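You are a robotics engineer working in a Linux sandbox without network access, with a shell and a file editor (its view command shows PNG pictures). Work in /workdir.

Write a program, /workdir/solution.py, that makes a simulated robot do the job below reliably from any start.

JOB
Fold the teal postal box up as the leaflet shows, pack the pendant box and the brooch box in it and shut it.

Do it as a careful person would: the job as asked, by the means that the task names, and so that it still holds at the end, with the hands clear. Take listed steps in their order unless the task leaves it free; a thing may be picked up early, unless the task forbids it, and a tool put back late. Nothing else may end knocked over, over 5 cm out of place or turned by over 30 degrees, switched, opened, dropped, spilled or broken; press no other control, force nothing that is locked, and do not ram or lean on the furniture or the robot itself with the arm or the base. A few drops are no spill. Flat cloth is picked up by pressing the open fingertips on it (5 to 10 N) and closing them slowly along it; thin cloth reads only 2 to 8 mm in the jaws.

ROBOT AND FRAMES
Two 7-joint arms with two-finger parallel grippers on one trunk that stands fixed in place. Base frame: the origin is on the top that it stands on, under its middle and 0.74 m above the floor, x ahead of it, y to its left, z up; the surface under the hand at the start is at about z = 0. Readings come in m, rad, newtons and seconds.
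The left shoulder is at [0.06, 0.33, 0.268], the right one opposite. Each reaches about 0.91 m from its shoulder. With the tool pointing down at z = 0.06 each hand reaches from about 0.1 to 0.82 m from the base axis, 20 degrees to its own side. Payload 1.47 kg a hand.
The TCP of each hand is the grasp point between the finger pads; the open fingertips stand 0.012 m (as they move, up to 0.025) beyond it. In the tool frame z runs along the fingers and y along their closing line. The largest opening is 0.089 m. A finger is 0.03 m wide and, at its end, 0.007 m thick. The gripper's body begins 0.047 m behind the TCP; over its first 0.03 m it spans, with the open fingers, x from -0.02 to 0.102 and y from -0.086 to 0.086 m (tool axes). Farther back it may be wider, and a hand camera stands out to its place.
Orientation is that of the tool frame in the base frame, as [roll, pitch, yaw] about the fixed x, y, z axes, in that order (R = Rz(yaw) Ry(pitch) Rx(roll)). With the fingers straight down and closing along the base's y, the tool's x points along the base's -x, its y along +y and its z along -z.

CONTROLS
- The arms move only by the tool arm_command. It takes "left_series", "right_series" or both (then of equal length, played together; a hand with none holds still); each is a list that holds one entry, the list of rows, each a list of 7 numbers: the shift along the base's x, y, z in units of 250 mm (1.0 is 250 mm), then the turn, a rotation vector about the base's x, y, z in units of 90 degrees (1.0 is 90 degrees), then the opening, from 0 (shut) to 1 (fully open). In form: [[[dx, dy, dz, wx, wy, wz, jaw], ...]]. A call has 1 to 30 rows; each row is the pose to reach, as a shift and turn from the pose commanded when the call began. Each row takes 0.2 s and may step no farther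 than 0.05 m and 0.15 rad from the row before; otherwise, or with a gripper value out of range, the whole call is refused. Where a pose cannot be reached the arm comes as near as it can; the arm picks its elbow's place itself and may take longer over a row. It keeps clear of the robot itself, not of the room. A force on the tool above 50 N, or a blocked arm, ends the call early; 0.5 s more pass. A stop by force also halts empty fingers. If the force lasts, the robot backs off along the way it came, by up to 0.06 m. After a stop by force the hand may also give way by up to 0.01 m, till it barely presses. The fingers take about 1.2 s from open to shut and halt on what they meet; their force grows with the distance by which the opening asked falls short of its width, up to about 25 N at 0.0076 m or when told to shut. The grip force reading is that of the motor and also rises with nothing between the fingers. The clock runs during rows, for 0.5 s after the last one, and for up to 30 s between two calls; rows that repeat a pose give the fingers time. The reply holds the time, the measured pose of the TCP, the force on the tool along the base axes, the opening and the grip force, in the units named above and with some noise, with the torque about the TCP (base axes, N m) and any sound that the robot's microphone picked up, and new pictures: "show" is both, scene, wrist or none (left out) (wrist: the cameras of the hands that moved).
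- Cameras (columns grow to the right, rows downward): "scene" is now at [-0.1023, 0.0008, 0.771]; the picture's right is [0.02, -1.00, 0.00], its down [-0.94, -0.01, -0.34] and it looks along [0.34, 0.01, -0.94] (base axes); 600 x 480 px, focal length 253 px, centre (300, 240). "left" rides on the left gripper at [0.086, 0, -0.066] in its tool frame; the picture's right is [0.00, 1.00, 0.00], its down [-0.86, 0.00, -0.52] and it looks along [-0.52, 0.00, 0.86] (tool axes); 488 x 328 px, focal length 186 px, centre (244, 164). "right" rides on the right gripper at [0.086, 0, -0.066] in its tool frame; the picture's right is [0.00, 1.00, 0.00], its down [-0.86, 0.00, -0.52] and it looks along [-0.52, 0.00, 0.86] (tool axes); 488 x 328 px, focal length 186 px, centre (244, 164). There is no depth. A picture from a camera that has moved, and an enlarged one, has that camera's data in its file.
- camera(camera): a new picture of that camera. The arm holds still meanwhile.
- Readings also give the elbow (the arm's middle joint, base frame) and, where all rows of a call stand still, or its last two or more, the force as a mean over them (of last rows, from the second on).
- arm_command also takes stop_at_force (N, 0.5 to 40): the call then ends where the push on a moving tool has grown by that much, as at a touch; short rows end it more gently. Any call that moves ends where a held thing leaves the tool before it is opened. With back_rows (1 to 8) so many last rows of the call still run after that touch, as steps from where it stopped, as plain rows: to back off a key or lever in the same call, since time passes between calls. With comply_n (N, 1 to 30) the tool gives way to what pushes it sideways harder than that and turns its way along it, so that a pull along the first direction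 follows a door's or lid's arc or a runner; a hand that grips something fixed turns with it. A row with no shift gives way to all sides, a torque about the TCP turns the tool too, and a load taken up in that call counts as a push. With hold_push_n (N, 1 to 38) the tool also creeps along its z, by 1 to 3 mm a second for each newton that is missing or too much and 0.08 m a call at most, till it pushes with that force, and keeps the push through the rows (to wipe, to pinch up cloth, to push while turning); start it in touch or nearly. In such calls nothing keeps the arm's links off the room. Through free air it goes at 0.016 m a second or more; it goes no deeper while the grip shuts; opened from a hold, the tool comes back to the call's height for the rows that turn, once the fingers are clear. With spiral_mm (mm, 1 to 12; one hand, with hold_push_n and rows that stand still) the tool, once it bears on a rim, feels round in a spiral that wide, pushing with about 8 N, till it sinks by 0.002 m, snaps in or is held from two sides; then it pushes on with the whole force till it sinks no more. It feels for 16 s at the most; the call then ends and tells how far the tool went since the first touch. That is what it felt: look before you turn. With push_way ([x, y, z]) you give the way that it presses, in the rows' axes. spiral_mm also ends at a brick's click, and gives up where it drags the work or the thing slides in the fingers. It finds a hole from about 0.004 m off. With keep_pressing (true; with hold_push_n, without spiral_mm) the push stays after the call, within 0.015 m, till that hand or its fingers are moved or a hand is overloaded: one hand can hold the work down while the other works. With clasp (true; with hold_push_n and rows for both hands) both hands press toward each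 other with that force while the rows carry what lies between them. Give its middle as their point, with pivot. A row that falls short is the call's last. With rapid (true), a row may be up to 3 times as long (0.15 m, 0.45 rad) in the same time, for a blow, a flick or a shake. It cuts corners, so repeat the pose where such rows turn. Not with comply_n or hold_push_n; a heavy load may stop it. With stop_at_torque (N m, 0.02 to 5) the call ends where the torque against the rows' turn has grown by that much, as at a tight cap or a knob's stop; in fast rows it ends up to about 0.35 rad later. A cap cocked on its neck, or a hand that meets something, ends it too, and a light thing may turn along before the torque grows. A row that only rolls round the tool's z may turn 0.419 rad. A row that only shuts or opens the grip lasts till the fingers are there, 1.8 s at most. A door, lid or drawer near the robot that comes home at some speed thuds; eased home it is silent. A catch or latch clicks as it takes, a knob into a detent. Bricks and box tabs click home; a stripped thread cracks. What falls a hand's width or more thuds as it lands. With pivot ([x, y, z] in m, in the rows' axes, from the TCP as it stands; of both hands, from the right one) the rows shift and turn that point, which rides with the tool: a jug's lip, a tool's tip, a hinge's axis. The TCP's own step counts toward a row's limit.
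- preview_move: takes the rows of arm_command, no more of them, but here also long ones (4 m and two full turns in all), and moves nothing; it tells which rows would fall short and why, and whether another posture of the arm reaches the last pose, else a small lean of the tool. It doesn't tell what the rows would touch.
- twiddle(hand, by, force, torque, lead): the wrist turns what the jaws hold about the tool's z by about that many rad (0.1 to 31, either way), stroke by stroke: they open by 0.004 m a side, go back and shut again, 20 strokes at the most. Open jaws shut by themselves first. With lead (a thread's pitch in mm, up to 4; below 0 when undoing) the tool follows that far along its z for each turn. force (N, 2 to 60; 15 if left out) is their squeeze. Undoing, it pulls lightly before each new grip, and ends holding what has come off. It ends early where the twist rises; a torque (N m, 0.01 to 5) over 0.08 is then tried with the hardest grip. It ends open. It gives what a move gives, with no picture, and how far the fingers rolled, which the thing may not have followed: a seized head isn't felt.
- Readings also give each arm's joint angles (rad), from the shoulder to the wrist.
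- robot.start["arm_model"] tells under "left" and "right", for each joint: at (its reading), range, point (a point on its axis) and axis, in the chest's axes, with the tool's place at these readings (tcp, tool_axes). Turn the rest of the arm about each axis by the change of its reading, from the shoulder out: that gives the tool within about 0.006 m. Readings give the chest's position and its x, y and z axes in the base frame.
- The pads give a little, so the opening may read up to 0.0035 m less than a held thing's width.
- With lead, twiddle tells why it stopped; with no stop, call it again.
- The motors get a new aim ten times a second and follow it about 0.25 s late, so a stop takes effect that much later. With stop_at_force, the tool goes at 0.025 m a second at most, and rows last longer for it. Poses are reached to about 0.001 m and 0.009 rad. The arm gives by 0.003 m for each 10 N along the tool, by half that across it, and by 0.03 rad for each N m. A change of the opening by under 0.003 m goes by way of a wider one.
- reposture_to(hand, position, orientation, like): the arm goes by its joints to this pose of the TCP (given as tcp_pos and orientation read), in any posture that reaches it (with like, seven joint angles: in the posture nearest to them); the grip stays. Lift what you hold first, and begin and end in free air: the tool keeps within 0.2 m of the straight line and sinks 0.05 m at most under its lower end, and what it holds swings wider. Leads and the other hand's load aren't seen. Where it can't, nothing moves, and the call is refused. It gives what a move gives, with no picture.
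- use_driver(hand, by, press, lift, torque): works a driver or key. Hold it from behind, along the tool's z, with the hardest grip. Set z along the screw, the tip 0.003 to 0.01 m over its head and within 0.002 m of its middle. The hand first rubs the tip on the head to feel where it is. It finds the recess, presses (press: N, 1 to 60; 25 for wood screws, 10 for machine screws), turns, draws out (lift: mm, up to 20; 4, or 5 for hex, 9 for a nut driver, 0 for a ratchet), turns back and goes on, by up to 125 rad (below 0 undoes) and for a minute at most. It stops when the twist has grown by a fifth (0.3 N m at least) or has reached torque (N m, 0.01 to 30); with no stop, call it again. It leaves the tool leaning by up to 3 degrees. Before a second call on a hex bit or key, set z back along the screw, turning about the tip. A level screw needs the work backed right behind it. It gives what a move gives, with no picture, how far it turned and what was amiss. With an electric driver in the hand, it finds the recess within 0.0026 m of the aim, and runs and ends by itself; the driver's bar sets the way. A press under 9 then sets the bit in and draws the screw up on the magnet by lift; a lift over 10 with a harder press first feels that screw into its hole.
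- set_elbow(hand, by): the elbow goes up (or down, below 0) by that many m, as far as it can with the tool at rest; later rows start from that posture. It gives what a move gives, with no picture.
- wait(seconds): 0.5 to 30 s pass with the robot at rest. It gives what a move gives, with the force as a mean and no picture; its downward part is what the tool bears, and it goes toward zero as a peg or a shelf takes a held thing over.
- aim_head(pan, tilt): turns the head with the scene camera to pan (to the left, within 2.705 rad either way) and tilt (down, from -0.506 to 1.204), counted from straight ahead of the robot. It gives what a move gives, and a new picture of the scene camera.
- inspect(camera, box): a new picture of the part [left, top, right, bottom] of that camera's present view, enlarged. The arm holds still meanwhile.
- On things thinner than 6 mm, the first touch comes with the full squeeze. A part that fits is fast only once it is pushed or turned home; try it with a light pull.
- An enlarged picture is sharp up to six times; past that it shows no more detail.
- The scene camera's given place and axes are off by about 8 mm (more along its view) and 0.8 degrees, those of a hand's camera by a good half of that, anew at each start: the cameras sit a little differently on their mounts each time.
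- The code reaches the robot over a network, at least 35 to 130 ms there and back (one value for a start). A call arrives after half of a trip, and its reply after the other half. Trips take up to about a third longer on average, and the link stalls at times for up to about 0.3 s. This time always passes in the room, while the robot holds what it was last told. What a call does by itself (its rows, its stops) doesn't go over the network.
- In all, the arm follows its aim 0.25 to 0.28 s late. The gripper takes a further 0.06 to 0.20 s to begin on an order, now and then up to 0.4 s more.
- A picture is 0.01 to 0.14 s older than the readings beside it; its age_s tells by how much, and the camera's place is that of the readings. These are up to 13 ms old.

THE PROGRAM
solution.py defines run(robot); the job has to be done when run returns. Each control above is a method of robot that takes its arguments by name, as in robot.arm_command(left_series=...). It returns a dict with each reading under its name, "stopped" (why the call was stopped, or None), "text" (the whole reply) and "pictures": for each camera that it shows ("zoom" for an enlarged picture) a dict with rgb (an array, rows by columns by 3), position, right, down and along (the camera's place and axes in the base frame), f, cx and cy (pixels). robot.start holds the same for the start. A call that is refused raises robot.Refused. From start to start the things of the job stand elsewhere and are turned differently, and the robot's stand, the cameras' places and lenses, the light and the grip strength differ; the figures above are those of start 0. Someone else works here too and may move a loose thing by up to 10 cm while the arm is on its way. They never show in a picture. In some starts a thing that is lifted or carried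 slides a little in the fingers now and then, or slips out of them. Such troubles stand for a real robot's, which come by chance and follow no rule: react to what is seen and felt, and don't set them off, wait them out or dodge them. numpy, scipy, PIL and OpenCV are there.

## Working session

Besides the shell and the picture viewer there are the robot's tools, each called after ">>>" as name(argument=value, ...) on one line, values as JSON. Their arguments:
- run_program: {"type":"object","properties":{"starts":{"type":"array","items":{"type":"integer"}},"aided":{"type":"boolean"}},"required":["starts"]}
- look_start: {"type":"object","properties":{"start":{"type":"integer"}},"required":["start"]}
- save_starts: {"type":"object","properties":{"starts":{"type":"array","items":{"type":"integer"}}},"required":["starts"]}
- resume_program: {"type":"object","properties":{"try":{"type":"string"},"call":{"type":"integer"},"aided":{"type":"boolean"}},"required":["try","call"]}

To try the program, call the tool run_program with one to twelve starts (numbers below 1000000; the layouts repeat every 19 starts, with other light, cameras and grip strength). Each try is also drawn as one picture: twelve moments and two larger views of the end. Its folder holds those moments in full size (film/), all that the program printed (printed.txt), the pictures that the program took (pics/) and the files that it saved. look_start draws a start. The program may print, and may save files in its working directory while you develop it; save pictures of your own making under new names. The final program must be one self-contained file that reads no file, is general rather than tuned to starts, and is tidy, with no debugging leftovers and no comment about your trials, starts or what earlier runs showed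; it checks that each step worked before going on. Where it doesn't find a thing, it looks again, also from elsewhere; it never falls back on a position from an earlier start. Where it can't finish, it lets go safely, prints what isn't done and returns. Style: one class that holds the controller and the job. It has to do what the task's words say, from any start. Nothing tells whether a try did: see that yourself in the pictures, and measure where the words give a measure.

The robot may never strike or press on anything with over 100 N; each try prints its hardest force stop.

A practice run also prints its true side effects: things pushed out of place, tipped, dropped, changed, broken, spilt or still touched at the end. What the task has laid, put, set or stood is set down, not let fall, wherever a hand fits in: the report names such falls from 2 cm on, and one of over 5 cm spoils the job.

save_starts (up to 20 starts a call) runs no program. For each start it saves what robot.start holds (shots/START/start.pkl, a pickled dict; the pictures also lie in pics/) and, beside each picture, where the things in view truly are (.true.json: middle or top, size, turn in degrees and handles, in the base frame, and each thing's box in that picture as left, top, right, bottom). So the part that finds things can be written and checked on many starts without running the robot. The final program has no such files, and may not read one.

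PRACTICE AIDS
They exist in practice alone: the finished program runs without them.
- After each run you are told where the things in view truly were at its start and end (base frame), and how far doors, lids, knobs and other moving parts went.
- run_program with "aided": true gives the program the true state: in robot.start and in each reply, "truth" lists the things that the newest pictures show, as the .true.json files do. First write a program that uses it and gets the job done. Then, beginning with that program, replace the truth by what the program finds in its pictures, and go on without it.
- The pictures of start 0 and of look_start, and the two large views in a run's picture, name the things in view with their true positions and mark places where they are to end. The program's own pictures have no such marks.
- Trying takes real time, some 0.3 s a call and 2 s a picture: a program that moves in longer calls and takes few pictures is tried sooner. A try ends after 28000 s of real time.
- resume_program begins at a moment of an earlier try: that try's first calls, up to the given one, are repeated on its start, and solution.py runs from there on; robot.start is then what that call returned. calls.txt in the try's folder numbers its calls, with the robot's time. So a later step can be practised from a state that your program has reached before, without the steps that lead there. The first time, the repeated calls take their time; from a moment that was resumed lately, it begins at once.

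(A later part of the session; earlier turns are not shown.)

```bash
cd /workdir && cat src/d_shape.py src/e_vision.py
```

```text
    # The shapes of the things

    def frames(self, thing, pose, folds=None):
        """The axes and origin, in the base frame, of each rigid part of a thing."""
        whole = spin(pose[2]), np.array([pose[0], pose[1], 0.0])
        if thing != BOX:
            on_floor = self.pose is not None and (abs(local(whole[1], self.pose)) < 64).all()
            return {thing: (whole[0], whole[1] + on_floor * CARD * UP)}
        folds = {**self.folds, **(folds or {})}
        folds['floor'] = folds['back wall'] * folds['reared']
        frames = {}
        for name, panel in PANELS.items():
            axes, origin = frames.get(panel.parent, whole)
            bent = axes @ turn(folds[name] * np.r_[ray(panel.outward - 90), 0])
            frames[name] = bent, origin + (axes - bent) @ [*panel.hinge, CARD / 2]
        return frames

    def surface(self, thing, pose=(0, 0, 0), folds=None):
        return np.concatenate([SOLIDS[name].points @ axes.T + origin
                               for name, (axes, origin) in self.frames(thing, pose, folds).items()])

    def rim(self, thing, folds=None):
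        """Points along the edges of a thing's parts, in its own frame, corners included."""
        return np.concatenate([SOLIDS[name].rim @ axes.T + origin for name, (axes, origin)
                               in self.frames(thing, np.zeros(3), folds).items()])

    @staticmethod
    def is_locked(shape):
        return shape['front wall'] > 80 and shape['wall top'] + shape['inner wall'] > 165

    def contents(self):
        """The small boxes that lie in the postal box, clear of where its wings and flap go."""
        return [item for item in ITEMS
                if self.poses[item] is not None and self.folds['inner wall'] > 60
                and (np.abs(local(self.surface(item, self.poses[item]), self.pose)[:, :2])
                     < (76, 48)).all()]

    def note(self, thing, pose):
        """Note a thing's new pose; what is packed goes along with the postal box."""
        for item in self.contents() if thing == BOX else ():
            x, y, yaw = self.poses[item]
            self.poses[item] = (place(local(np.array([(x, y, 0)]), self.pose), pose)[0]
                                + (yaw + pose[2] - self.pose[2]) * UP)
        self.poses[thing] = pose

    @staticmethod
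    def shows_face(frames, eye, rays):
        """Which rays first meet a coloured face, rather than a cut edge or nothing."""
        depth, face = np.full(len(rays), np.inf), np.zeros(len(rays), bool)
        for name, (axes, origin) in frames.items():
            planes = SOLIDS[name].planes
            normals = planes[:, :3] @ axes.T
            rate = rays @ normals.T + 1e-12
            reach = (planes[:, 3] - normals @ (eye - origin)) / rate
            entries = np.where(rate < 0, reach, -np.inf)
            entry = entries.max(1)
            hit = (entry > 0) & (entry < np.minimum(depth, np.where(rate > 0, reach, np.inf).min(1)))
            depth[hit] = entry[hit]
            face[hit] = ~SOLIDS[name].cut[entries[hit].argmax(1)]
        return face

    # Vision

    def eye(self, view, mount=None):
        """A camera's place and axes, corrected for the way it sits on its mount."""
        mount = self.mounts[view.camera] if mount is None else mount
        return view.position + mount[3:] @ view.axes, turn(mount[:3]) @ view.axes

    def project(self, view, points, mount=None):
        position, axes = self.eye(view, mount)
        seen = (points - position) @ axes.T
        return view.centre + view.f * seen[..., :2] / np.maximum(seen[..., 2:], 1e-3)

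    def rays(self, view, pixels=None):
        if pixels is None:
            pixels = np.stack(np.indices(view.shape)[::-1], -1)
        flat = (pixels - view.centre) / view.f
        rays = np.concatenate([flat, np.ones_like(flat[..., :1])], -1) @ self.eye(view)[1]
        return rays / np.linalg.norm(rays, axis=-1, keepdims=True)

    def on_table(self, view):
        """Which pixels look toward the table top."""
        position, rays = self.eye(view)[0], self.rays(view)
        ground = position - rays * position[2] / np.minimum(rays[..., 2:], -1e-3)
        return self.beyond_edges(ground).max(-1) < -10

    @staticmethod
    def sample(image, pixels, outside=0):
        flat = np.clip(pixels, -1e4, 1e4).reshape(-1, 2)
        return ndimage.map_coordinates(image, flat.T[::-1], np.float32, order=1, cval=outside
                                       ).reshape(pixels.shape[:-1])

    def see(self, camera, picture=None):
        """A picture as maps of the colours that matter, and of what the robot hides."""
        picture = picture or self.call('camera', camera=camera)['pictures'][camera]
        view = View(camera, np.array(picture['position']) * 1000,
                    np.array([picture[axis] for axis in ('right', 'down', 'along')]),
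                    picture['f'], np.array([picture['cx'], picture['cy']]) - 0.5,
                    picture['rgb'].shape[:2], None, None)
        position, rays = self.eye(view)[0], self.rays(view).astype(np.float32)
        balls = [ball for hand in HANDS for ball in self.balls_now(hand)]
        balls += [(MAST_SLANT * z, 0, 120 + z, 22) for z in range(0, 560, 20)]
        balls += [(x, 0, 105, 33) for x in range(-95, 60, 25)] + [(0, 0, 5, 56)]
        hidden = np.zeros(view.shape, bool)
        for *middle, radius in balls:
            middle = np.float32(middle - position)
            if middle @ middle > (radius + 15) ** 2:
                hidden |= rays @ middle > np.sqrt(middle @ middle - (radius + 2) ** 2)

        rgb = cv2.GaussianBlur(picture['rgb'].astype(np.float32), (0, 0), 0.7) + 6
        tint = np.log(rgb[..., [0, 2]] / rgb[..., 1:2])
        plain = (np.abs(tint).max(-1) < 0.2) & ~hidden & (rgb.max(-1) < 255)
        top = plain & self.on_table(view)
        if top.sum() > 2000:
            self.greys[camera] = np.median(tint[top], 0), np.median(rgb[top, 1])
        grey, brightness = self.greys[camera]
        red, blue = np.moveaxis(tint - grey, -1, 0)
        dark = (rgb.max(-1) < 0.3 * brightness) & (np.maximum(abs(red), abs(blue)) < 0.2)
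        hidden |= ndimage.binary_dilation(ndimage.binary_opening(dark, iterations=2), iterations=3)
        soft_red, soft_blue = (cv2.GaussianBlur(part, (0, 0), 1.2) for part in (red, blue))
        pale = (np.abs(soft_red - 0.02) < 0.07) & (rgb.max(-1) < 258)
        glare = np.clip((rgb[..., :2].min(-1) - max(212, brightness + 20)) / 28, 0, 1)
        cream = np.clip((-blue - 0.04) / 0.13, 0, 1) * (np.abs(red - 0.03) < 0.16)
        colours = {
            BOX: np.clip((blue - red - 2 * np.abs(blue)) / 0.5 - 0.05, 0, 1),
            'pendant box': np.maximum(cream, glare),
            'brooch box': np.clip(np.minimum(red / 0.28, blue / 0.36), 0, 1),
            'grey': pale & (np.abs(soft_blue) < 0.035),
            'beige': pale & (np.abs(soft_blue + 0.1) < 0.055),
            'green': (soft_red < -0.12) & (soft_blue < -0.15),
            'wood': (soft_red > 0.12) & (soft_blue < -0.2)}
        return view._replace(colours={k: v.astype(np.float32) for k, v in colours.items()},
                             hidden=hidden)

    def covered(self, view, points, grow):
        """The pixels of the convex shape spanned by some points."""
        mask = np.zeros(view.shape, np.uint8)
        pixels = self.project(view, points)
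        pixels = pixels[np.abs(pixels).max(1) < 1e4]
        if len(pixels) > 2:
            cv2.fillConvexPoly(mask, cv2.convexHull(pixels.round().astype(np.int32)), 1)
        return cv2.dilate(mask, np.ones((2 * grow + 1,) * 2)) > 0

    @staticmethod
    def leaflet_points(border=None):
        """Points all over the leaflet's sheet, or along a line that far outside its edge."""
        width, _, height, run = LEAFLET
        a, b = np.meshgrid(np.linspace(-1, 1, 21), np.linspace(-1, 1, 15))
        length = np.hypot(run, height)
        if border is not None:
            rim = np.maximum(abs(a), abs(b)) == 1
            a, b = a[rim] * (1 + 2 * border / width), b[rim] * (1 + 2 * border / length)
        return np.stack([a * width, (b + 1) * run, (b + 1) * height], -1).reshape(-1, 3) / 2

    def masked(self, view, thing):
        """The view with the other known things hidden too."""
        hidden = view.hidden.copy()
        if self.leaflet is not None:
            hidden |= self.covered(view, place(self.leaflet_points(), self.leaflet), 2)
        for item in ITEMS:
            if item != thing and self.poses[item] is not None:
                hidden |= self.covered(view, self.surface(item, self.poses[item]), 2)
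        if thing != BOX and self.pose is not None:
            for name, (axes, origin) in self.frames(BOX, self.pose).items():
                points = SOLIDS[name].edges[:, :3] @ axes.T + origin
                if points[:, 2].max() > 15:
                    hidden |= self.covered(view, points, 1)
        return view._replace(hidden=hidden)

    def search(self, evidence, points, middle, spans, steps, signs=1):
        """The pose that puts points on the best evidence in the views, and how good that is."""
        best, spans, steps = np.array(middle, float), np.array(spans), np.array(steps, float)
        for level in range(3):
            poses = best + np.array(list(itertools.product(
                *(step * np.arange(-(span // step), span // step + 1)
                  for span, step in zip(spans, steps)))))
            few = points[::max(1, len(points) * len(poses) // 3_000_000)]
            scores, areas = np.zeros((2, len(poses)))
            for view, image in evidence:
                distance = np.linalg.norm(view.position - [best[0], best[1], 0])
                image = cv2.GaussianBlur(np.float32(image), (0, 0),
                                         0.5 + 0.4 * steps[0] * view.f / distance)
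                pixels = self.project(view, place(few, poses))
                spread = np.clip(pixels, 0, view.shape[::-1])
                spread -= spread.mean(1, keepdims=True)
                area = np.sqrt(np.abs(np.linalg.det(np.swapaxes(spread, 1, 2) @ spread)))
                scores += area * (self.sample(image, pixels) * signs).mean(1)
                areas += area
            best, spans, steps = poses[scores.argmax()], 1.4 * steps, steps / 3
        return best, scores.max() / (areas[scores.argmax()] + 1e-9)

    def find_table(self, views):
        """The table top, and how high whatever stands beyond each of its edges."""
        cell, half = 8, 150
        ground = np.dstack([*(np.indices((2 * half + 1,) * 2)[::-1] - half) * cell,
                            np.zeros((2 * half + 1,) * 2)])
        seen = {colour: np.max([self.sample(view.colours[colour] * ~view.hidden,
                                            self.project(view, ground)) for view in views], 0)
                for colour in ('grey', 'beige', 'green', 'wood')}
        evidence = seen['grey'] - 0.7 * seen['beige'] - 2 * (seen['green'] + seen['wood'])
        fits = []
        for yaw in range(0, 180):
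            twist = cv2.getRotationMatrix2D((half, half), yaw, 1)
            sums = cv2.blur(cv2.warpAffine(evidence, twist, evidence.shape),
                            (TABLE[0] // cell + 1, TABLE[1] // cell + 1),
                            borderType=cv2.BORDER_CONSTANT)
            _, score, _, spot = cv2.minMaxLoc(sums)
            fits.append((score, *(spin(yaw)[:2, :2] @ (np.array(spot) - half) * cell), yaw))
        self.table = np.array(max(fits)[1:])
        beyond = self.beyond_edges(ground)
        for edge in range(4):
            strip = (np.abs(beyond[..., edge] - 90) < 60) & (np.sort(beyond)[..., -2] < 0)
            wall, bench, drop = (seen[colour][strip].sum() for colour in ('beige', 'green', 'wood'))
            self.edge_heights[edge] = -1000 if drop > max(wall, bench) else \
                250 if bench > wall else 3000

    def find_leaflet(self, views):
        """Seek the leaflet's stand; once it is known, only its edges are fitted anew."""
        evidence = []
        for view in views:
            sheet = np.maximum(view.colours['beige'], view.colours[BOX])
            image = np.where(self.on_table(view), sheet, view.colours[BOX])
            image -= view.colours['grey'] + view.colours['green'] + view.colours['wood']
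            if self.pose is not None:
                image *= ~self.covered(view, self.surface(BOX, self.pose), 1)
            evidence.append((view, image * ~view.hidden))
        pose, score = self.leaflet, 1
        if pose is None:
            pose, score = self.search(evidence, self.leaflet_points(), self.table,
                                      (560, 560, 180), (35, 35, 12))
        if score > 0.1:
            rims = np.array([self.leaflet_points(-7), self.leaflet_points(7)])
            self.leaflet, _ = self.search(evidence, rims.reshape(-1, 3), pose, (42, 42, 10),
                                          (6, 6, 2), np.repeat([1, -1], rims.shape[1]))

    def guesses(self, thing, views):
        """Rough poses, anywhere on the table, at which a thing covers its colour in views."""
        evidence, blobs = [], []
        points = self.surface(thing)
        for view in views:
            colour = view.colours[thing] * (self.on_table(view) | (thing == BOX))
            evidence.append((view, (2 * colour - 1) * ~view.hidden))
            solidly = ndimage.binary_opening(colour * ~view.hidden > 0.6, iterations=2)
            _, _, stats, middles = cv2.connectedComponentsWithStats(np.uint8(solidly))
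            position = self.eye(view)[0]
            for area, line in zip(stats[1:, 4], self.rays(view, middles[1:])):
                reach = (points[:, 2].mean() - position[2]) / line[2]
                share = area * (reach / view.f) ** 2 / np.ptp(points[:, :2], axis=0).prod()
                blobs.append((abs(np.log(share)), position + reach * line))
        size = np.abs(points[:, :2]).max()
        fits = [self.search(evidence, points, (*middle[:2], yaw), (0.5 * size, 0.5 * size, 45),
                            (size / 14 + 2, size / 14 + 2, 9))
                for _, middle in sorted(blobs, key=lambda blob: blob[0])[:3]
                for yaw in range(0, 360, 90)]
        return [pose for pose, score in fits if score > 0.2]

    def outline(self, view, frames):
        """Samples of a thing's edges at which its colour should begin or end in a view."""
        names = np.concatenate([[name] * len(SOLIDS[name].edges) for name in frames])
        edges = np.concatenate([SOLIDS[name].edges for name in frames])
        pixels = self.project(view, self.carried(frames, names, edges[:, :3]))
        along = self.project(view, self.carried(frames, names, edges[:, :3] + edges[:, 3:])) - pixels
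        across = along[:, ::-1] * [1, -1] / (np.linalg.norm(along, axis=1, keepdims=True) + 1e-9)
        keep = np.flatnonzero(self.sample(view.hidden, pixels, 1) < 0.01)

        def face(shift):
            return self.shows_face(frames, self.eye(view)[0],
                                   self.rays(view, pixels[keep] + shift * across[keep]))

        ahead, behind = face(0.6), face(-0.6)
        across[keep[behind]] *= -1
        keep = keep[ahead != behind]
        keep = keep[face(2.2)]  # slivers of a face are lost in the blur
        return names[keep], edges[keep, :3], pixels[keep], across[keep]

    @staticmethod
    def carried(frames, names, points):
        moved = np.empty_like(points)
        for name, (axes, origin) in frames.items():
            mine = names == name
            moved[mine] = points[mine] @ axes.T + origin
        return moved

    def match(self, view, thing, pixels, inward, reach):
        """How far inward the colour really begins at each sample, and how sharply."""
        shifts = np.arange(-reach - 2, reach + 2.1, 0.5)
        line = pixels[:, None] + shifts[:, None] * inward[:, None]
        profile = self.sample(view.colours[thing], line, np.nan)
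        profile[self.sample(view.hidden, line) > 0] = np.nan
        rise, shifts = np.nan_to_num(profile[:, 4:] - profile[:, :-4]), shifts[2:-2]
        peak = (rise * np.exp(-0.5 * (shifts / reach) ** 2))[:, 2:-2].argmax(1) + 2
        weights = np.maximum(rise, 1e-6) ** 2 * (np.abs(shifts - shifts[peak, None]) < 1.6)
        return weights @ shifts / weights.sum(1), rise[np.arange(len(peak)), peak]

    def refine(self, thing, views, pose, shape=None, free=(), cameras=(), reaches=(14, 7, 3, 2),
               least=25):
        """Fit a thing's pose, its free creases and some cameras' mounts to the edges in views.

        The fit's quality is the share of the edges' samples that were met, of some at least.
        """
        shape = shape or self.folds
        start = np.r_[pose, [shape[name] for name in free], np.zeros(6 * len(cameras))]
        doubt = np.r_[15, 15, 8, [8] * len(free), np.tile([0.5] * 3 + [5] * 3, len(cameras))]
        values = start.copy()
        count = 3 + len(free)

        def frames(values):
            return self.frames(thing, values[:3], {**shape, **dict(zip(free, values[3:count]))})

        def misses(values, samples):
            mounts, now = dict(zip(cameras, values[count:].reshape(-1, 6))), frames(values)
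            return np.concatenate([
                ((self.project(view, self.carried(now, names, points), mounts.get(view.camera))
                  - targets) * inward).sum(1) for view, names, points, targets, inward in samples])

        for reach in reaches:
            samples, expected = [], 0
            self.mounts.update(zip(cameras, values[count:].reshape(-1, 6)))
            for view in views:
                names, points, pixels, inward = self.outline(view, frames(values))
                shift, rise = self.match(view, thing, pixels, inward, reach)
                met, expected = rise > 0.15, expected + len(names)
                samples.append((view, names[met], points[met],
                                (pixels + shift[:, None] * inward)[met], inward[met]))
            miss = misses(values, samples)
            rates = np.stack([(misses(values + step, samples) - miss) / step.sum()
                              for step in np.diag(doubt / 100)], 1)
            step = np.zeros(len(values))
            for _ in range(8):
                weights = 0.25 / (1 + ((miss + rates @ step) * 4 / reach) ** 2)
                step = -np.linalg.solve((rates.T * weights) @ rates + np.diag(doubt ** -2.0),
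                                        (rates.T * weights) @ miss + (values - start) / doubt ** 2)
            values = values + step
        self.mounts.update(zip(cameras, values[count:].reshape(-1, 6)))
        met = (np.abs(miss + rates @ step) < 1.2).sum()
        return Fit(met / max(expected, least), values[:3],
                   {**shape, **dict(zip(free, values[3:count]))})

    def support(self, views, pose, shape):
        """How well the views bear out the edges and the area of the box in a pose and shape."""
        frames, total = self.frames(BOX, pose, shape), 0
        for view in views:
            _, _, pixels, inward = self.outline(view, frames)
            total += (np.minimum(self.match(view, BOX, pixels, inward, 1.5)[1], 0.4) - 0.35).sum()
            area = np.any([self.covered(view, SOLIDS[name].edges[:, :3] @ axes.T + origin, 0)
                           for name, (axes, origin) in frames.items()], 0)
            total += (view.colours[BOX][area & ~view.hidden] - 0.5).sum() / 100
        return total

    def fits(self, thing, views, pose, shapes):
        """A thing fitted from a pose: the box in its likeliest shape, on its floor and reared."""
        if thing != BOX:
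            known = pose is self.poses[thing]
            return [self.refine(thing, views, pose, least=25 if known else 65)]
        fits, fast = [], LOCKED if self.is_locked(self.folds) else {}
        free = [name for name in list(PANELS)[1:]
                if name not in fast and max(shape[name] for shape in shapes) > 3]
        for reared in (0, 1) if shapes[-1]['back wall'] > 15 else (0,):
            some = [{**shape, **fast, 'reared': reared} for shape in shapes]
            near = self.refine(BOX, views, pose, some[-1]).pose
            likely = sorted(some, key=partial(self.support, views, near))[-4:]
            fits.append(max((self.refine(BOX, views, near, shape, free, least=100)
                             for shape in likely), key=lambda fit: self.support(views, *fit[1:])))
        return fits

    def find(self, thing, views, shapes=(), anywhere=True):
        """Seek a thing where it was, else anywhere, and note what is found; whether it was."""
        views, changed = [self.masked(view, thing) for view in views], bool(shapes)
        shapes = shapes or [self.folds]
        fits = [Fit(0, None, None)]
        if self.poses[thing] is not None:
            fits += self.fits(thing, views, self.poses[thing], shapes)
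        if anywhere and max(fit.quality for fit in fits) < 0.6:
            fits += [fit for pose in self.guesses(thing, views)
                     for fit in self.fits(thing, views, pose, shapes)]
        best = max(fits, key=lambda fit: fit.quality)
        self.dev(thing, best)
        if best.quality > 0.5:
            self.note(thing, best.pose)
            self.folds = best.shape if changed else {**self.folds, 'reared': best.shape['reared']}
        return best.quality > 0.5

    def check_on(self, item, view):
        """Seek a small box afresh if its place is in plain sight."""
        pixels = None if self.poses[item] is None else self.project(
            view, self.surface(item, self.poses[item]))
        if pixels is None or self.sample(self.masked(view, item).hidden, pixels, 1).mean() < 0.2:
            self.find(item, [view])
```

```bash
cd /workdir && cat src/f_motion.py src/g_plan.py
```

```text
    # Motion

    def call(self, control, **arguments):
        try:
            reply = getattr(self.robot, control)(**arguments)
        except self.robot.Refused as refusal:
            raise Setback(f'{control} was refused: {refusal}') from refusal
        if 'left_tcp_pos' in reply:
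            self.reading = reply
        for hand, reason in re.findall(r'(left|right) hand (out of reach.*)', reply['text']):
            self.barred[hand].append(self.joints(hand)[0])
            reply['stopped'] = reason
        return reply

    def move(self, hand, path, step=40, swing=7, rest=0, holding=False, **options):
        """Take a hand through way points in the base frame, by steps of a fifth of a second."""
        rows = spaced([self.aim[hand], *path], step, swing)[1:]
        rows += rows[-1:] * rest
        restarts = 0
        while rows:
            start = self.aim[hand]
            tcp = start.tip - start.axes[:, 2] * finger_reach(start.opening)
            opening, series = start.opening, []
            for row in rows[:30]:
                # The gripper makes small changes by way of a wide opening, so they are left out.
                left = abs(rows[-1].opening - row.opening)
                if abs(row.opening - opening) >= 3.6 and not 0.01 < left < 3.6:
                    opening = row.opening
                shift = row.tip - row.axes[:, 2] * finger_reach(opening) - tcp
                series.append([*shift / 250, *turn_between(start.axes, row.axes) / 90,
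                               np.clip(opening / OPEN, 0, 1)])
            reply = self.call('arm_command', **{f'{hand}_series': [np.array(series).tolist()]},
                              **options)
            if not reply['stopped']:
                self.aim[hand] = rows[len(series) - 1]._replace(opening=opening)
                rows = rows[len(series):]
                continue
            done = max(int((re.findall(r'row (\d+)', reply['stopped']) or [1])[0]) - 1, 0)
            helper, press = OTHER[hand], self.aim[OTHER[hand]]
            self.call('wait', seconds=0.6)
            self.aim = {each: self.measured(each) for each in HANDS}
            restarts += 1
            if holding or restarts > 3 or 'held thing' not in reply['stopped']:
                raise Setback(f'the {hand} hand was stopped: {reply["stopped"]}')
            # A stop relaxes both arms, so a hand that held the box down has to press anew.
            if press.tip[2] < self.aim[helper].tip[2] - 2 and self.force(helper)[2] < 10:
                self.move(helper, [press], 5)
            rows = spaced([self.aim[hand], rows[done]], 10, swing)[1:] + rows[done + 1:]

    def go(self, hand, path, *pace, **options):
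        """Take a hand through way points in the box frame."""
        self.move(hand, [placed(point, self.pose) for point in path], *pace, **options)

    def set_jaws(self, hand, opening, rest=1):
        self.move(hand, [self.aim[hand]._replace(opening=opening)], rest=rest)

    def rise(self, hand, height):
        """Loosen the fingers and lift the hand straight up."""
        opening = max(self.aim[hand].opening + 6, self.measured(hand).opening + 4)
        loose = self.aim[hand]._replace(opening=np.clip(opening, 25, OPEN))
        self.move(hand, [lifted(loose, 1), raised(loose, max(height, loose.tip[2]))], 25, rest=1)

    def free_postures(self, hand):
        """Postures in the air, to pass through or to wait in; the first ones are for resting."""
        grid = np.array(list(itertools.product(
            (0, -120, 120), (270, 360, 460), (330, 430, 220), (-10, 15, -35, 40, -60, 70, -85, 100))))
        camera, far, height, bearing = grid.T
        bearing = -SIDE[hand] * bearing
        tips = np.c_[self.arms[hand]['points'][0, :2] + far[:, None] * ray(bearing), height]
        joints, found = self.posture(hand, Way(tips, spin(bearing + camera) @ tool(0), OPEN))
        return joints[found & (self.joint_room(hand, joints) > 0.15)]

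    def airspace(self, hand, joints, other):
        """The clearance of postures on the way, with the other arm's balls where they are."""
        balls = self.balls(hand, joints, self.aim[hand].opening)
        gaps = [self.clearance(hand, balls), gap(balls[:, 4:], other[4:]) - SHYNESS,
                (balls[:, 17:, 2] - balls[:, 17:, 3]).min(1) - 25]
        if self.pose is not None:
            gaps.append(gap(balls[:, 14:], as_balls(self.surface(BOX, self.pose)[::2])))
        return np.min(gaps, 0)

    def route(self, hand, ends, other):
        """Postures that lead from one to another, each straight from the last; None if none do."""
        _, _, tcp, axes = self.links(hand, ends)
        above = [self.follow(hand, ends, Way(tcp + height * UP, axes, OPEN), 8)[0]
                 for height in (70, 150, 240)]
        stops = np.concatenate([ends, *above, self.stops[hand]])
        room = self.airspace(hand, stops, other)
        if room[1] < 0:
            return None
        limits = np.minimum(room - 3, 20)
        usable = np.flatnonzero((room > 22) & (self.joint_room(hand, stops) > 0.1)
                                | (np.arange(len(stops)) < 8))
        lengths = np.linalg.norm((stops[:, None] - stops) * [3, 3, 2, 2, 1, 1, 0.6], axis=-1)

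        def clear(first, second):
            first, second = np.broadcast_arrays(first, second)
            shares = np.linspace(0, 1, int(lengths[first, second].max() * 4) + 3)
            joints = np.linspace(stops[first], stops[second], len(shares), axis=1)
            room = self.airspace(hand, joints.reshape(-1, 7), other).reshape(len(first), -1)
            floor = np.minimum(np.minimum(limits[first], limits[second]), 20)
            return (room > np.maximum(floor, limits[:2].min())[:, None]).all(1)

        for pool in (usable[:2], usable[:8], usable):
            pairs = np.array(list(itertools.product(pool[clear(0, pool)], pool[clear(pool, 1)])))
            first, second = pairs.T
            pairs = pairs[np.argsort(lengths[0, first] + lengths[first, second]
                                     + lengths[second, 1], kind='stable')][:400]
            for some in np.array_split(pairs, len(pairs) // 25 + 1):
                good = some[clear(*some.T)]
                if len(good):
                    return stops[[i for i in dict.fromkeys(good[0]) if i > 1] + [1]]
        return None

    def swing_through(self, hand, postures):
        """Go by the joints, in hops short enough to keep to the planned way."""
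        for goal in postures:
            start = self.joints(hand)[0]
            count = int(np.abs((goal - start) * [1, 1, 1, 1, 0.7, 0.7, 0.5]).max() / 0.8) + 1
            for joints in np.linspace(start, goal, count + 1)[1:]:
                _, _, tcp, axes = self.links(hand, np.linspace(self.joints(hand)[0], joints, 6))
                opening = self.aim[hand].opening
                path = [Way(*point, opening)
                        for point in zip(tcp + axes[..., 2] * finger_reach(opening), axes)]
                try:
                    stopped = self.call(
                        'reposture_to', hand=hand, position=(tcp[-1] / 1000).tolist(),
                        orientation=Rotation.from_matrix(axes[-1]).as_euler('xyz').tolist(),
                        like=joints.tolist())['stopped']
                except Setback:
                    self.move(hand, path[1:], 20, 4)
                    stopped = np.abs(self.joints(hand) - joints).max() > 0.25 and 'off its way'
                self.aim[hand] = path[-1]
                if stopped:
                    self.aim = {each: self.measured(each) for each in HANDS}
                    raise Setback(f'the {hand} arm was stopped: {stopped}')

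    def travel(self, *legs):
        """Go to a series of (hand, posture), if the whole series is clear; whether it is."""
        now, routes = {hand: self.joints(hand) for hand in HANDS}, []
        for hand, goal in legs:
            other = self.balls(OTHER[hand], now[OTHER[hand]], self.aim[OTHER[hand]].opening)[0]
            routes.append(self.route(hand, np.r_[now[hand], [goal]], other))
            if routes[-1] is None:
                return False
            now[hand] = goal[None]
        for (hand, _), postures in zip(legs, routes):
            self.swing_through(hand, postures)
        return True

    def waiting_postures(self, hand, busy, wide):
        """A few postures, the nearest first, in which an arm keeps wide of the other's balls."""
        stops = np.r_[self.joints(hand), self.stops[hand]]
        busy = busy[..., 4:, :].reshape(-1, 4)
        room = np.minimum(self.airspace(hand, stops, busy[:5]) + wide - 40,
                          gap(self.balls(hand, stops, OPEN)[:, 4:], busy))
        order = np.argsort(np.abs(stops - stops[0]).sum(1) + np.maximum(wide - room, 0))
        return stops[order[room[order] > 10][:30:6]]

    def rest(self, skip=0):
        """Draw the arms back, out of each other's way and of the scene camera's."""
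        for hand in HANDS * 2:
            clear = self.airspace(hand, self.stops[hand], self.balls_now(OTHER[hand])) > 35
            for goal in self.stops[hand][clear][skip:][:2]:
                if np.abs(goal - self.joints(hand)).max() < 0.1 or self.travel((hand, goal)):
                    break

    def approach(self, goals, busy):
        """Bring the hands to postures, if they can; one without keeps clear of the busy balls."""
        def series():
            choices = [goals]
            for hand in set(HANDS) - set(goals):
                choices = [{**goals, hand: posture}
                           for posture in self.waiting_postures(hand, busy, 40)]
            for choice, order in itertools.product(choices, (HANDS, HANDS[::-1])):
                yield [(hand, choice[hand]) for hand in order]
            for choice, first in itertools.product(choices[:1], goals):
                second = OTHER[first]
                ends = self.balls(first, np.r_[self.joints(first), [goals[first]]], OPEN)
                for aside in self.waiting_postures(second, ends, 120):
                    yield (second, aside), (first, choice[first]), (second, choice[second])

        if any(self.travel(*legs) for legs in series()):
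            return True
        self.rest()
        return any(self.travel(*legs) for legs in series())

    # Planning

    def track(self, hand, points, style, ignore=()):
        """Follow way points, for many cases at once: first postures, balls and clearances."""
        first, reached = self.posture(hand, points[0], style)
        alive, joints = np.flatnonzero(reached), first[reached]
        balls = np.zeros((len(first), len(points), 37, 4), np.float32)
        room = np.full((len(first), len(points)), -np.inf)
        for i, point in enumerate(points):
            if not len(alive):
                break
            joints, found = self.follow(hand, joints, Way(point.tip[alive], point.axes[alive],
                                                          point.opening))
            balls[alive, i] = self.balls(hand, joints, point.opening)
            room[alive, i] = np.minimum(self.clearance(hand, balls[alive, i], ignore),
                                        200 * (self.joint_room(hand, joints) - 0.06) * found)
            joints, alive = (part[room[alive, i] > 0] for part in (joints, alive))
        return first, balls, room

    def rate(self, task, poses, enough, hands=HANDS):
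        """For each pose of the box, the clearance of the best way to do a task, and its plan."""
        sweep = np.stack([self.rim(BOX, shape) for shape in task.shapes])
        sweep = sweep[:, np.ptp(sweep, axis=0).max(1) > 1].reshape(-1, 3)
        limit = np.full(len(poses), enough)
        if len(sweep):
            limit = np.minimum(limit, self.box_room(thinned(sweep, 20), poses))
        packed, pace = self.contents(), (130, 30) if len(poses) > 1 else (40, 10)
        best, plans, tracks = np.zeros(len(poses)), [None] * len(poses), {}

        def tracked(hand, path, style):
            key = hand, id(path), style
            if key not in tracks:
                points = [placed(point, poses) for point in spaced(path, *pace)]
                first, balls, room = self.track(hand, points, style, packed)
                low = [self.beyond_edges(point.tip).max(-1) for point in points
                       if point.tip[0, 2] < 4]
                tracks[key] = first, balls, np.min([room.min(1), *np.negative(low)], 0)
            return tracks[key]

        styles = [(work, hold) for work in STYLES for hold in STYLES if STYLES[0] in (work, hold)]
        for (style, hold_style), option, hand in itertools.product(styles, task.options, hands):
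            if (best + 3 > limit).all() or not option.hold and hold_style != STYLES[0]:
                continue
            first, balls, room = tracked(hand, option.path, style)
            room, postures = np.minimum(room, limit), {hand: first}
            if option.hold and (room > best + 3).any():
                postures[OTHER[hand]], held, held_room = tracked(OTHER[hand], option.hold, hold_style)
                room = np.minimum(room, held_room)
                mine = np.flatnonzero(room > best + 3)
                one, two = balls[mine][:, :, None], held[mine][:, None]
                apart = np.minimum(gap(one[..., 4:17, :], two[..., 4:, :]),
                                   gap(one[..., 17:, :], two[..., 4:17, :]))
                apart[:, 0, 0] -= SHYNESS
                room[mine] = np.minimum(room[mine], apart.min((1, 2)))
            for i in np.flatnonzero(room > best + 3):
                best[i] = room[i]
                plans[i] = Plan(option, hand, {k: v[i] for k, v in postures.items()}, balls[i])
        return best, plans

    def carry_grips(self):
        """Ways to take hold of the box: by a side that stands, or else by pressing on it."""
        walls = [s for name, s in SIDE.items() if self.folds[f'{name} side'] > 60]
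        axes, origin = self.frames(BOX, (0, 0, 0))['floor']
        if walls:
            return [way(origin + axes @ (87 * s, 0, 22), tool(camera), 36)
                    for s in walls for camera in (90, 270)]
        return [way((0, v, CARD), tool(camera), 70) for v in (-100, 30, 160)
                for camera in (0, 90, 180, 270)]

    def carry_map(self):
        """Poses that the box may take, with a graph of the carries and new grips between them."""
        counts, steps = np.array([41, 41, 36]), np.array([25, 25, 10])
        cells = np.stack(np.indices(counts), -1).reshape(-1, 3)
        poses = self.pose + (cells - counts // 2) * steps
        points = thinned(self.rim(BOX), 20)
        floor = min(12, self.box_room(points, self.pose) - 2)
        keep = np.arange(len(poses))
        for few in (points[-1:], points[::12], points):
            room = self.box_room(few, poses[keep])
            keep, room = keep[room > floor], room[room > floor]
        poses, count = poses[keep], len(keep)
        torus = cKDTree(cells[keep], boxsize=[99, 99, counts[2]])
        first, second = torus.query_pairs(1.8, output_type='ndarray').T
        crowding = 1 + np.maximum(25 - room, 0) / 4
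        lengths = pose_distance(poses[first], poses[second]) * (crowding[first] + crowding[second]) / 2
        grips = list(itertools.product(HANDS, self.carry_grips()))
        packed = self.contents()
        changes, edges = pose_change(poses[first], poses[second]), []
        for layer, (hand, grip) in enumerate(grips, 1):
            joints, _, room = self.track(hand, [placed(point, poses) for point in
                                                (raised(grip, self.hover()), grip)], STYLES[0], packed)
            good = room.min(1) > 10
            linked = good[first] & good[second] & (np.abs(joints[first] - joints[second]).max(1) < 1)
            if grip.tip[2] <= CARD:
                # Pressed card turns as a pull at that point turns it, however the hand turns.
                lever = 45 - grip.tip[1]
                pull = ((changes[:, :2] * ray(poses[first, 2])).sum(1)
                        - grip.tip[1] * np.radians(changes[:, 2]))
                linked &= abs(np.degrees(lever * pull / (115 ** 2 + lever ** 2)) - changes[:, 2]) < 4
            edges.append((first[linked] + layer * count, second[linked] + layer * count,
                          lengths[linked]))
            good = np.flatnonzero(good)
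            edges.append((good, good + layer * count, np.full(len(good), 120)))
        first, second, lengths = map(np.concatenate, zip(*edges))
        size = count * (len(grips) + 1)
        return poses, grips, sparse.csr_matrix((lengths, (first, second)), (size, size))

    def best_place(self, stages, poses, costs):
        """Which pose serves the most of the tasks to come, and the cheapest of those."""
        pool = np.flatnonzero(np.isfinite(costs) & np.all(
            [pose_distance(poses, pose) > 30 for pose in self.bad_places], 0))
        pool = pool[np.argsort(costs[pool])]
        pool = pool[np.unique((np.linspace(0, 1, 500) ** 2 * (len(pool) - 1)).astype(int))]
        shape, chosen, flat = dict(self.folds), None, len(self.carry_grips()) > 4
        for stage in stages:
            tasks = [task for task in (build(shape) for build in stage) if not task.done]
            if not tasks:
                continue
            rooms = np.array([self.rate(task, poses[pool], 18)[0] for task in tasks])
            least = 15 if chosen is not None else np.clip(rooms.max(), 8, 12 if flat else 15)
            served = (rooms >= least).sum(0)
            if not served.any():
                break
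            pool = pool[served >= (1 if flat else served.max())]
            chosen = pool[0]
            if flat or served.max() < len(tasks):
                break
            for task in tasks:
                shape = {name: angle if task.shapes[-1][name] == task.shapes[0][name]
                         else task.shapes[-1][name] for name, angle in shape.items()}
        return chosen
```

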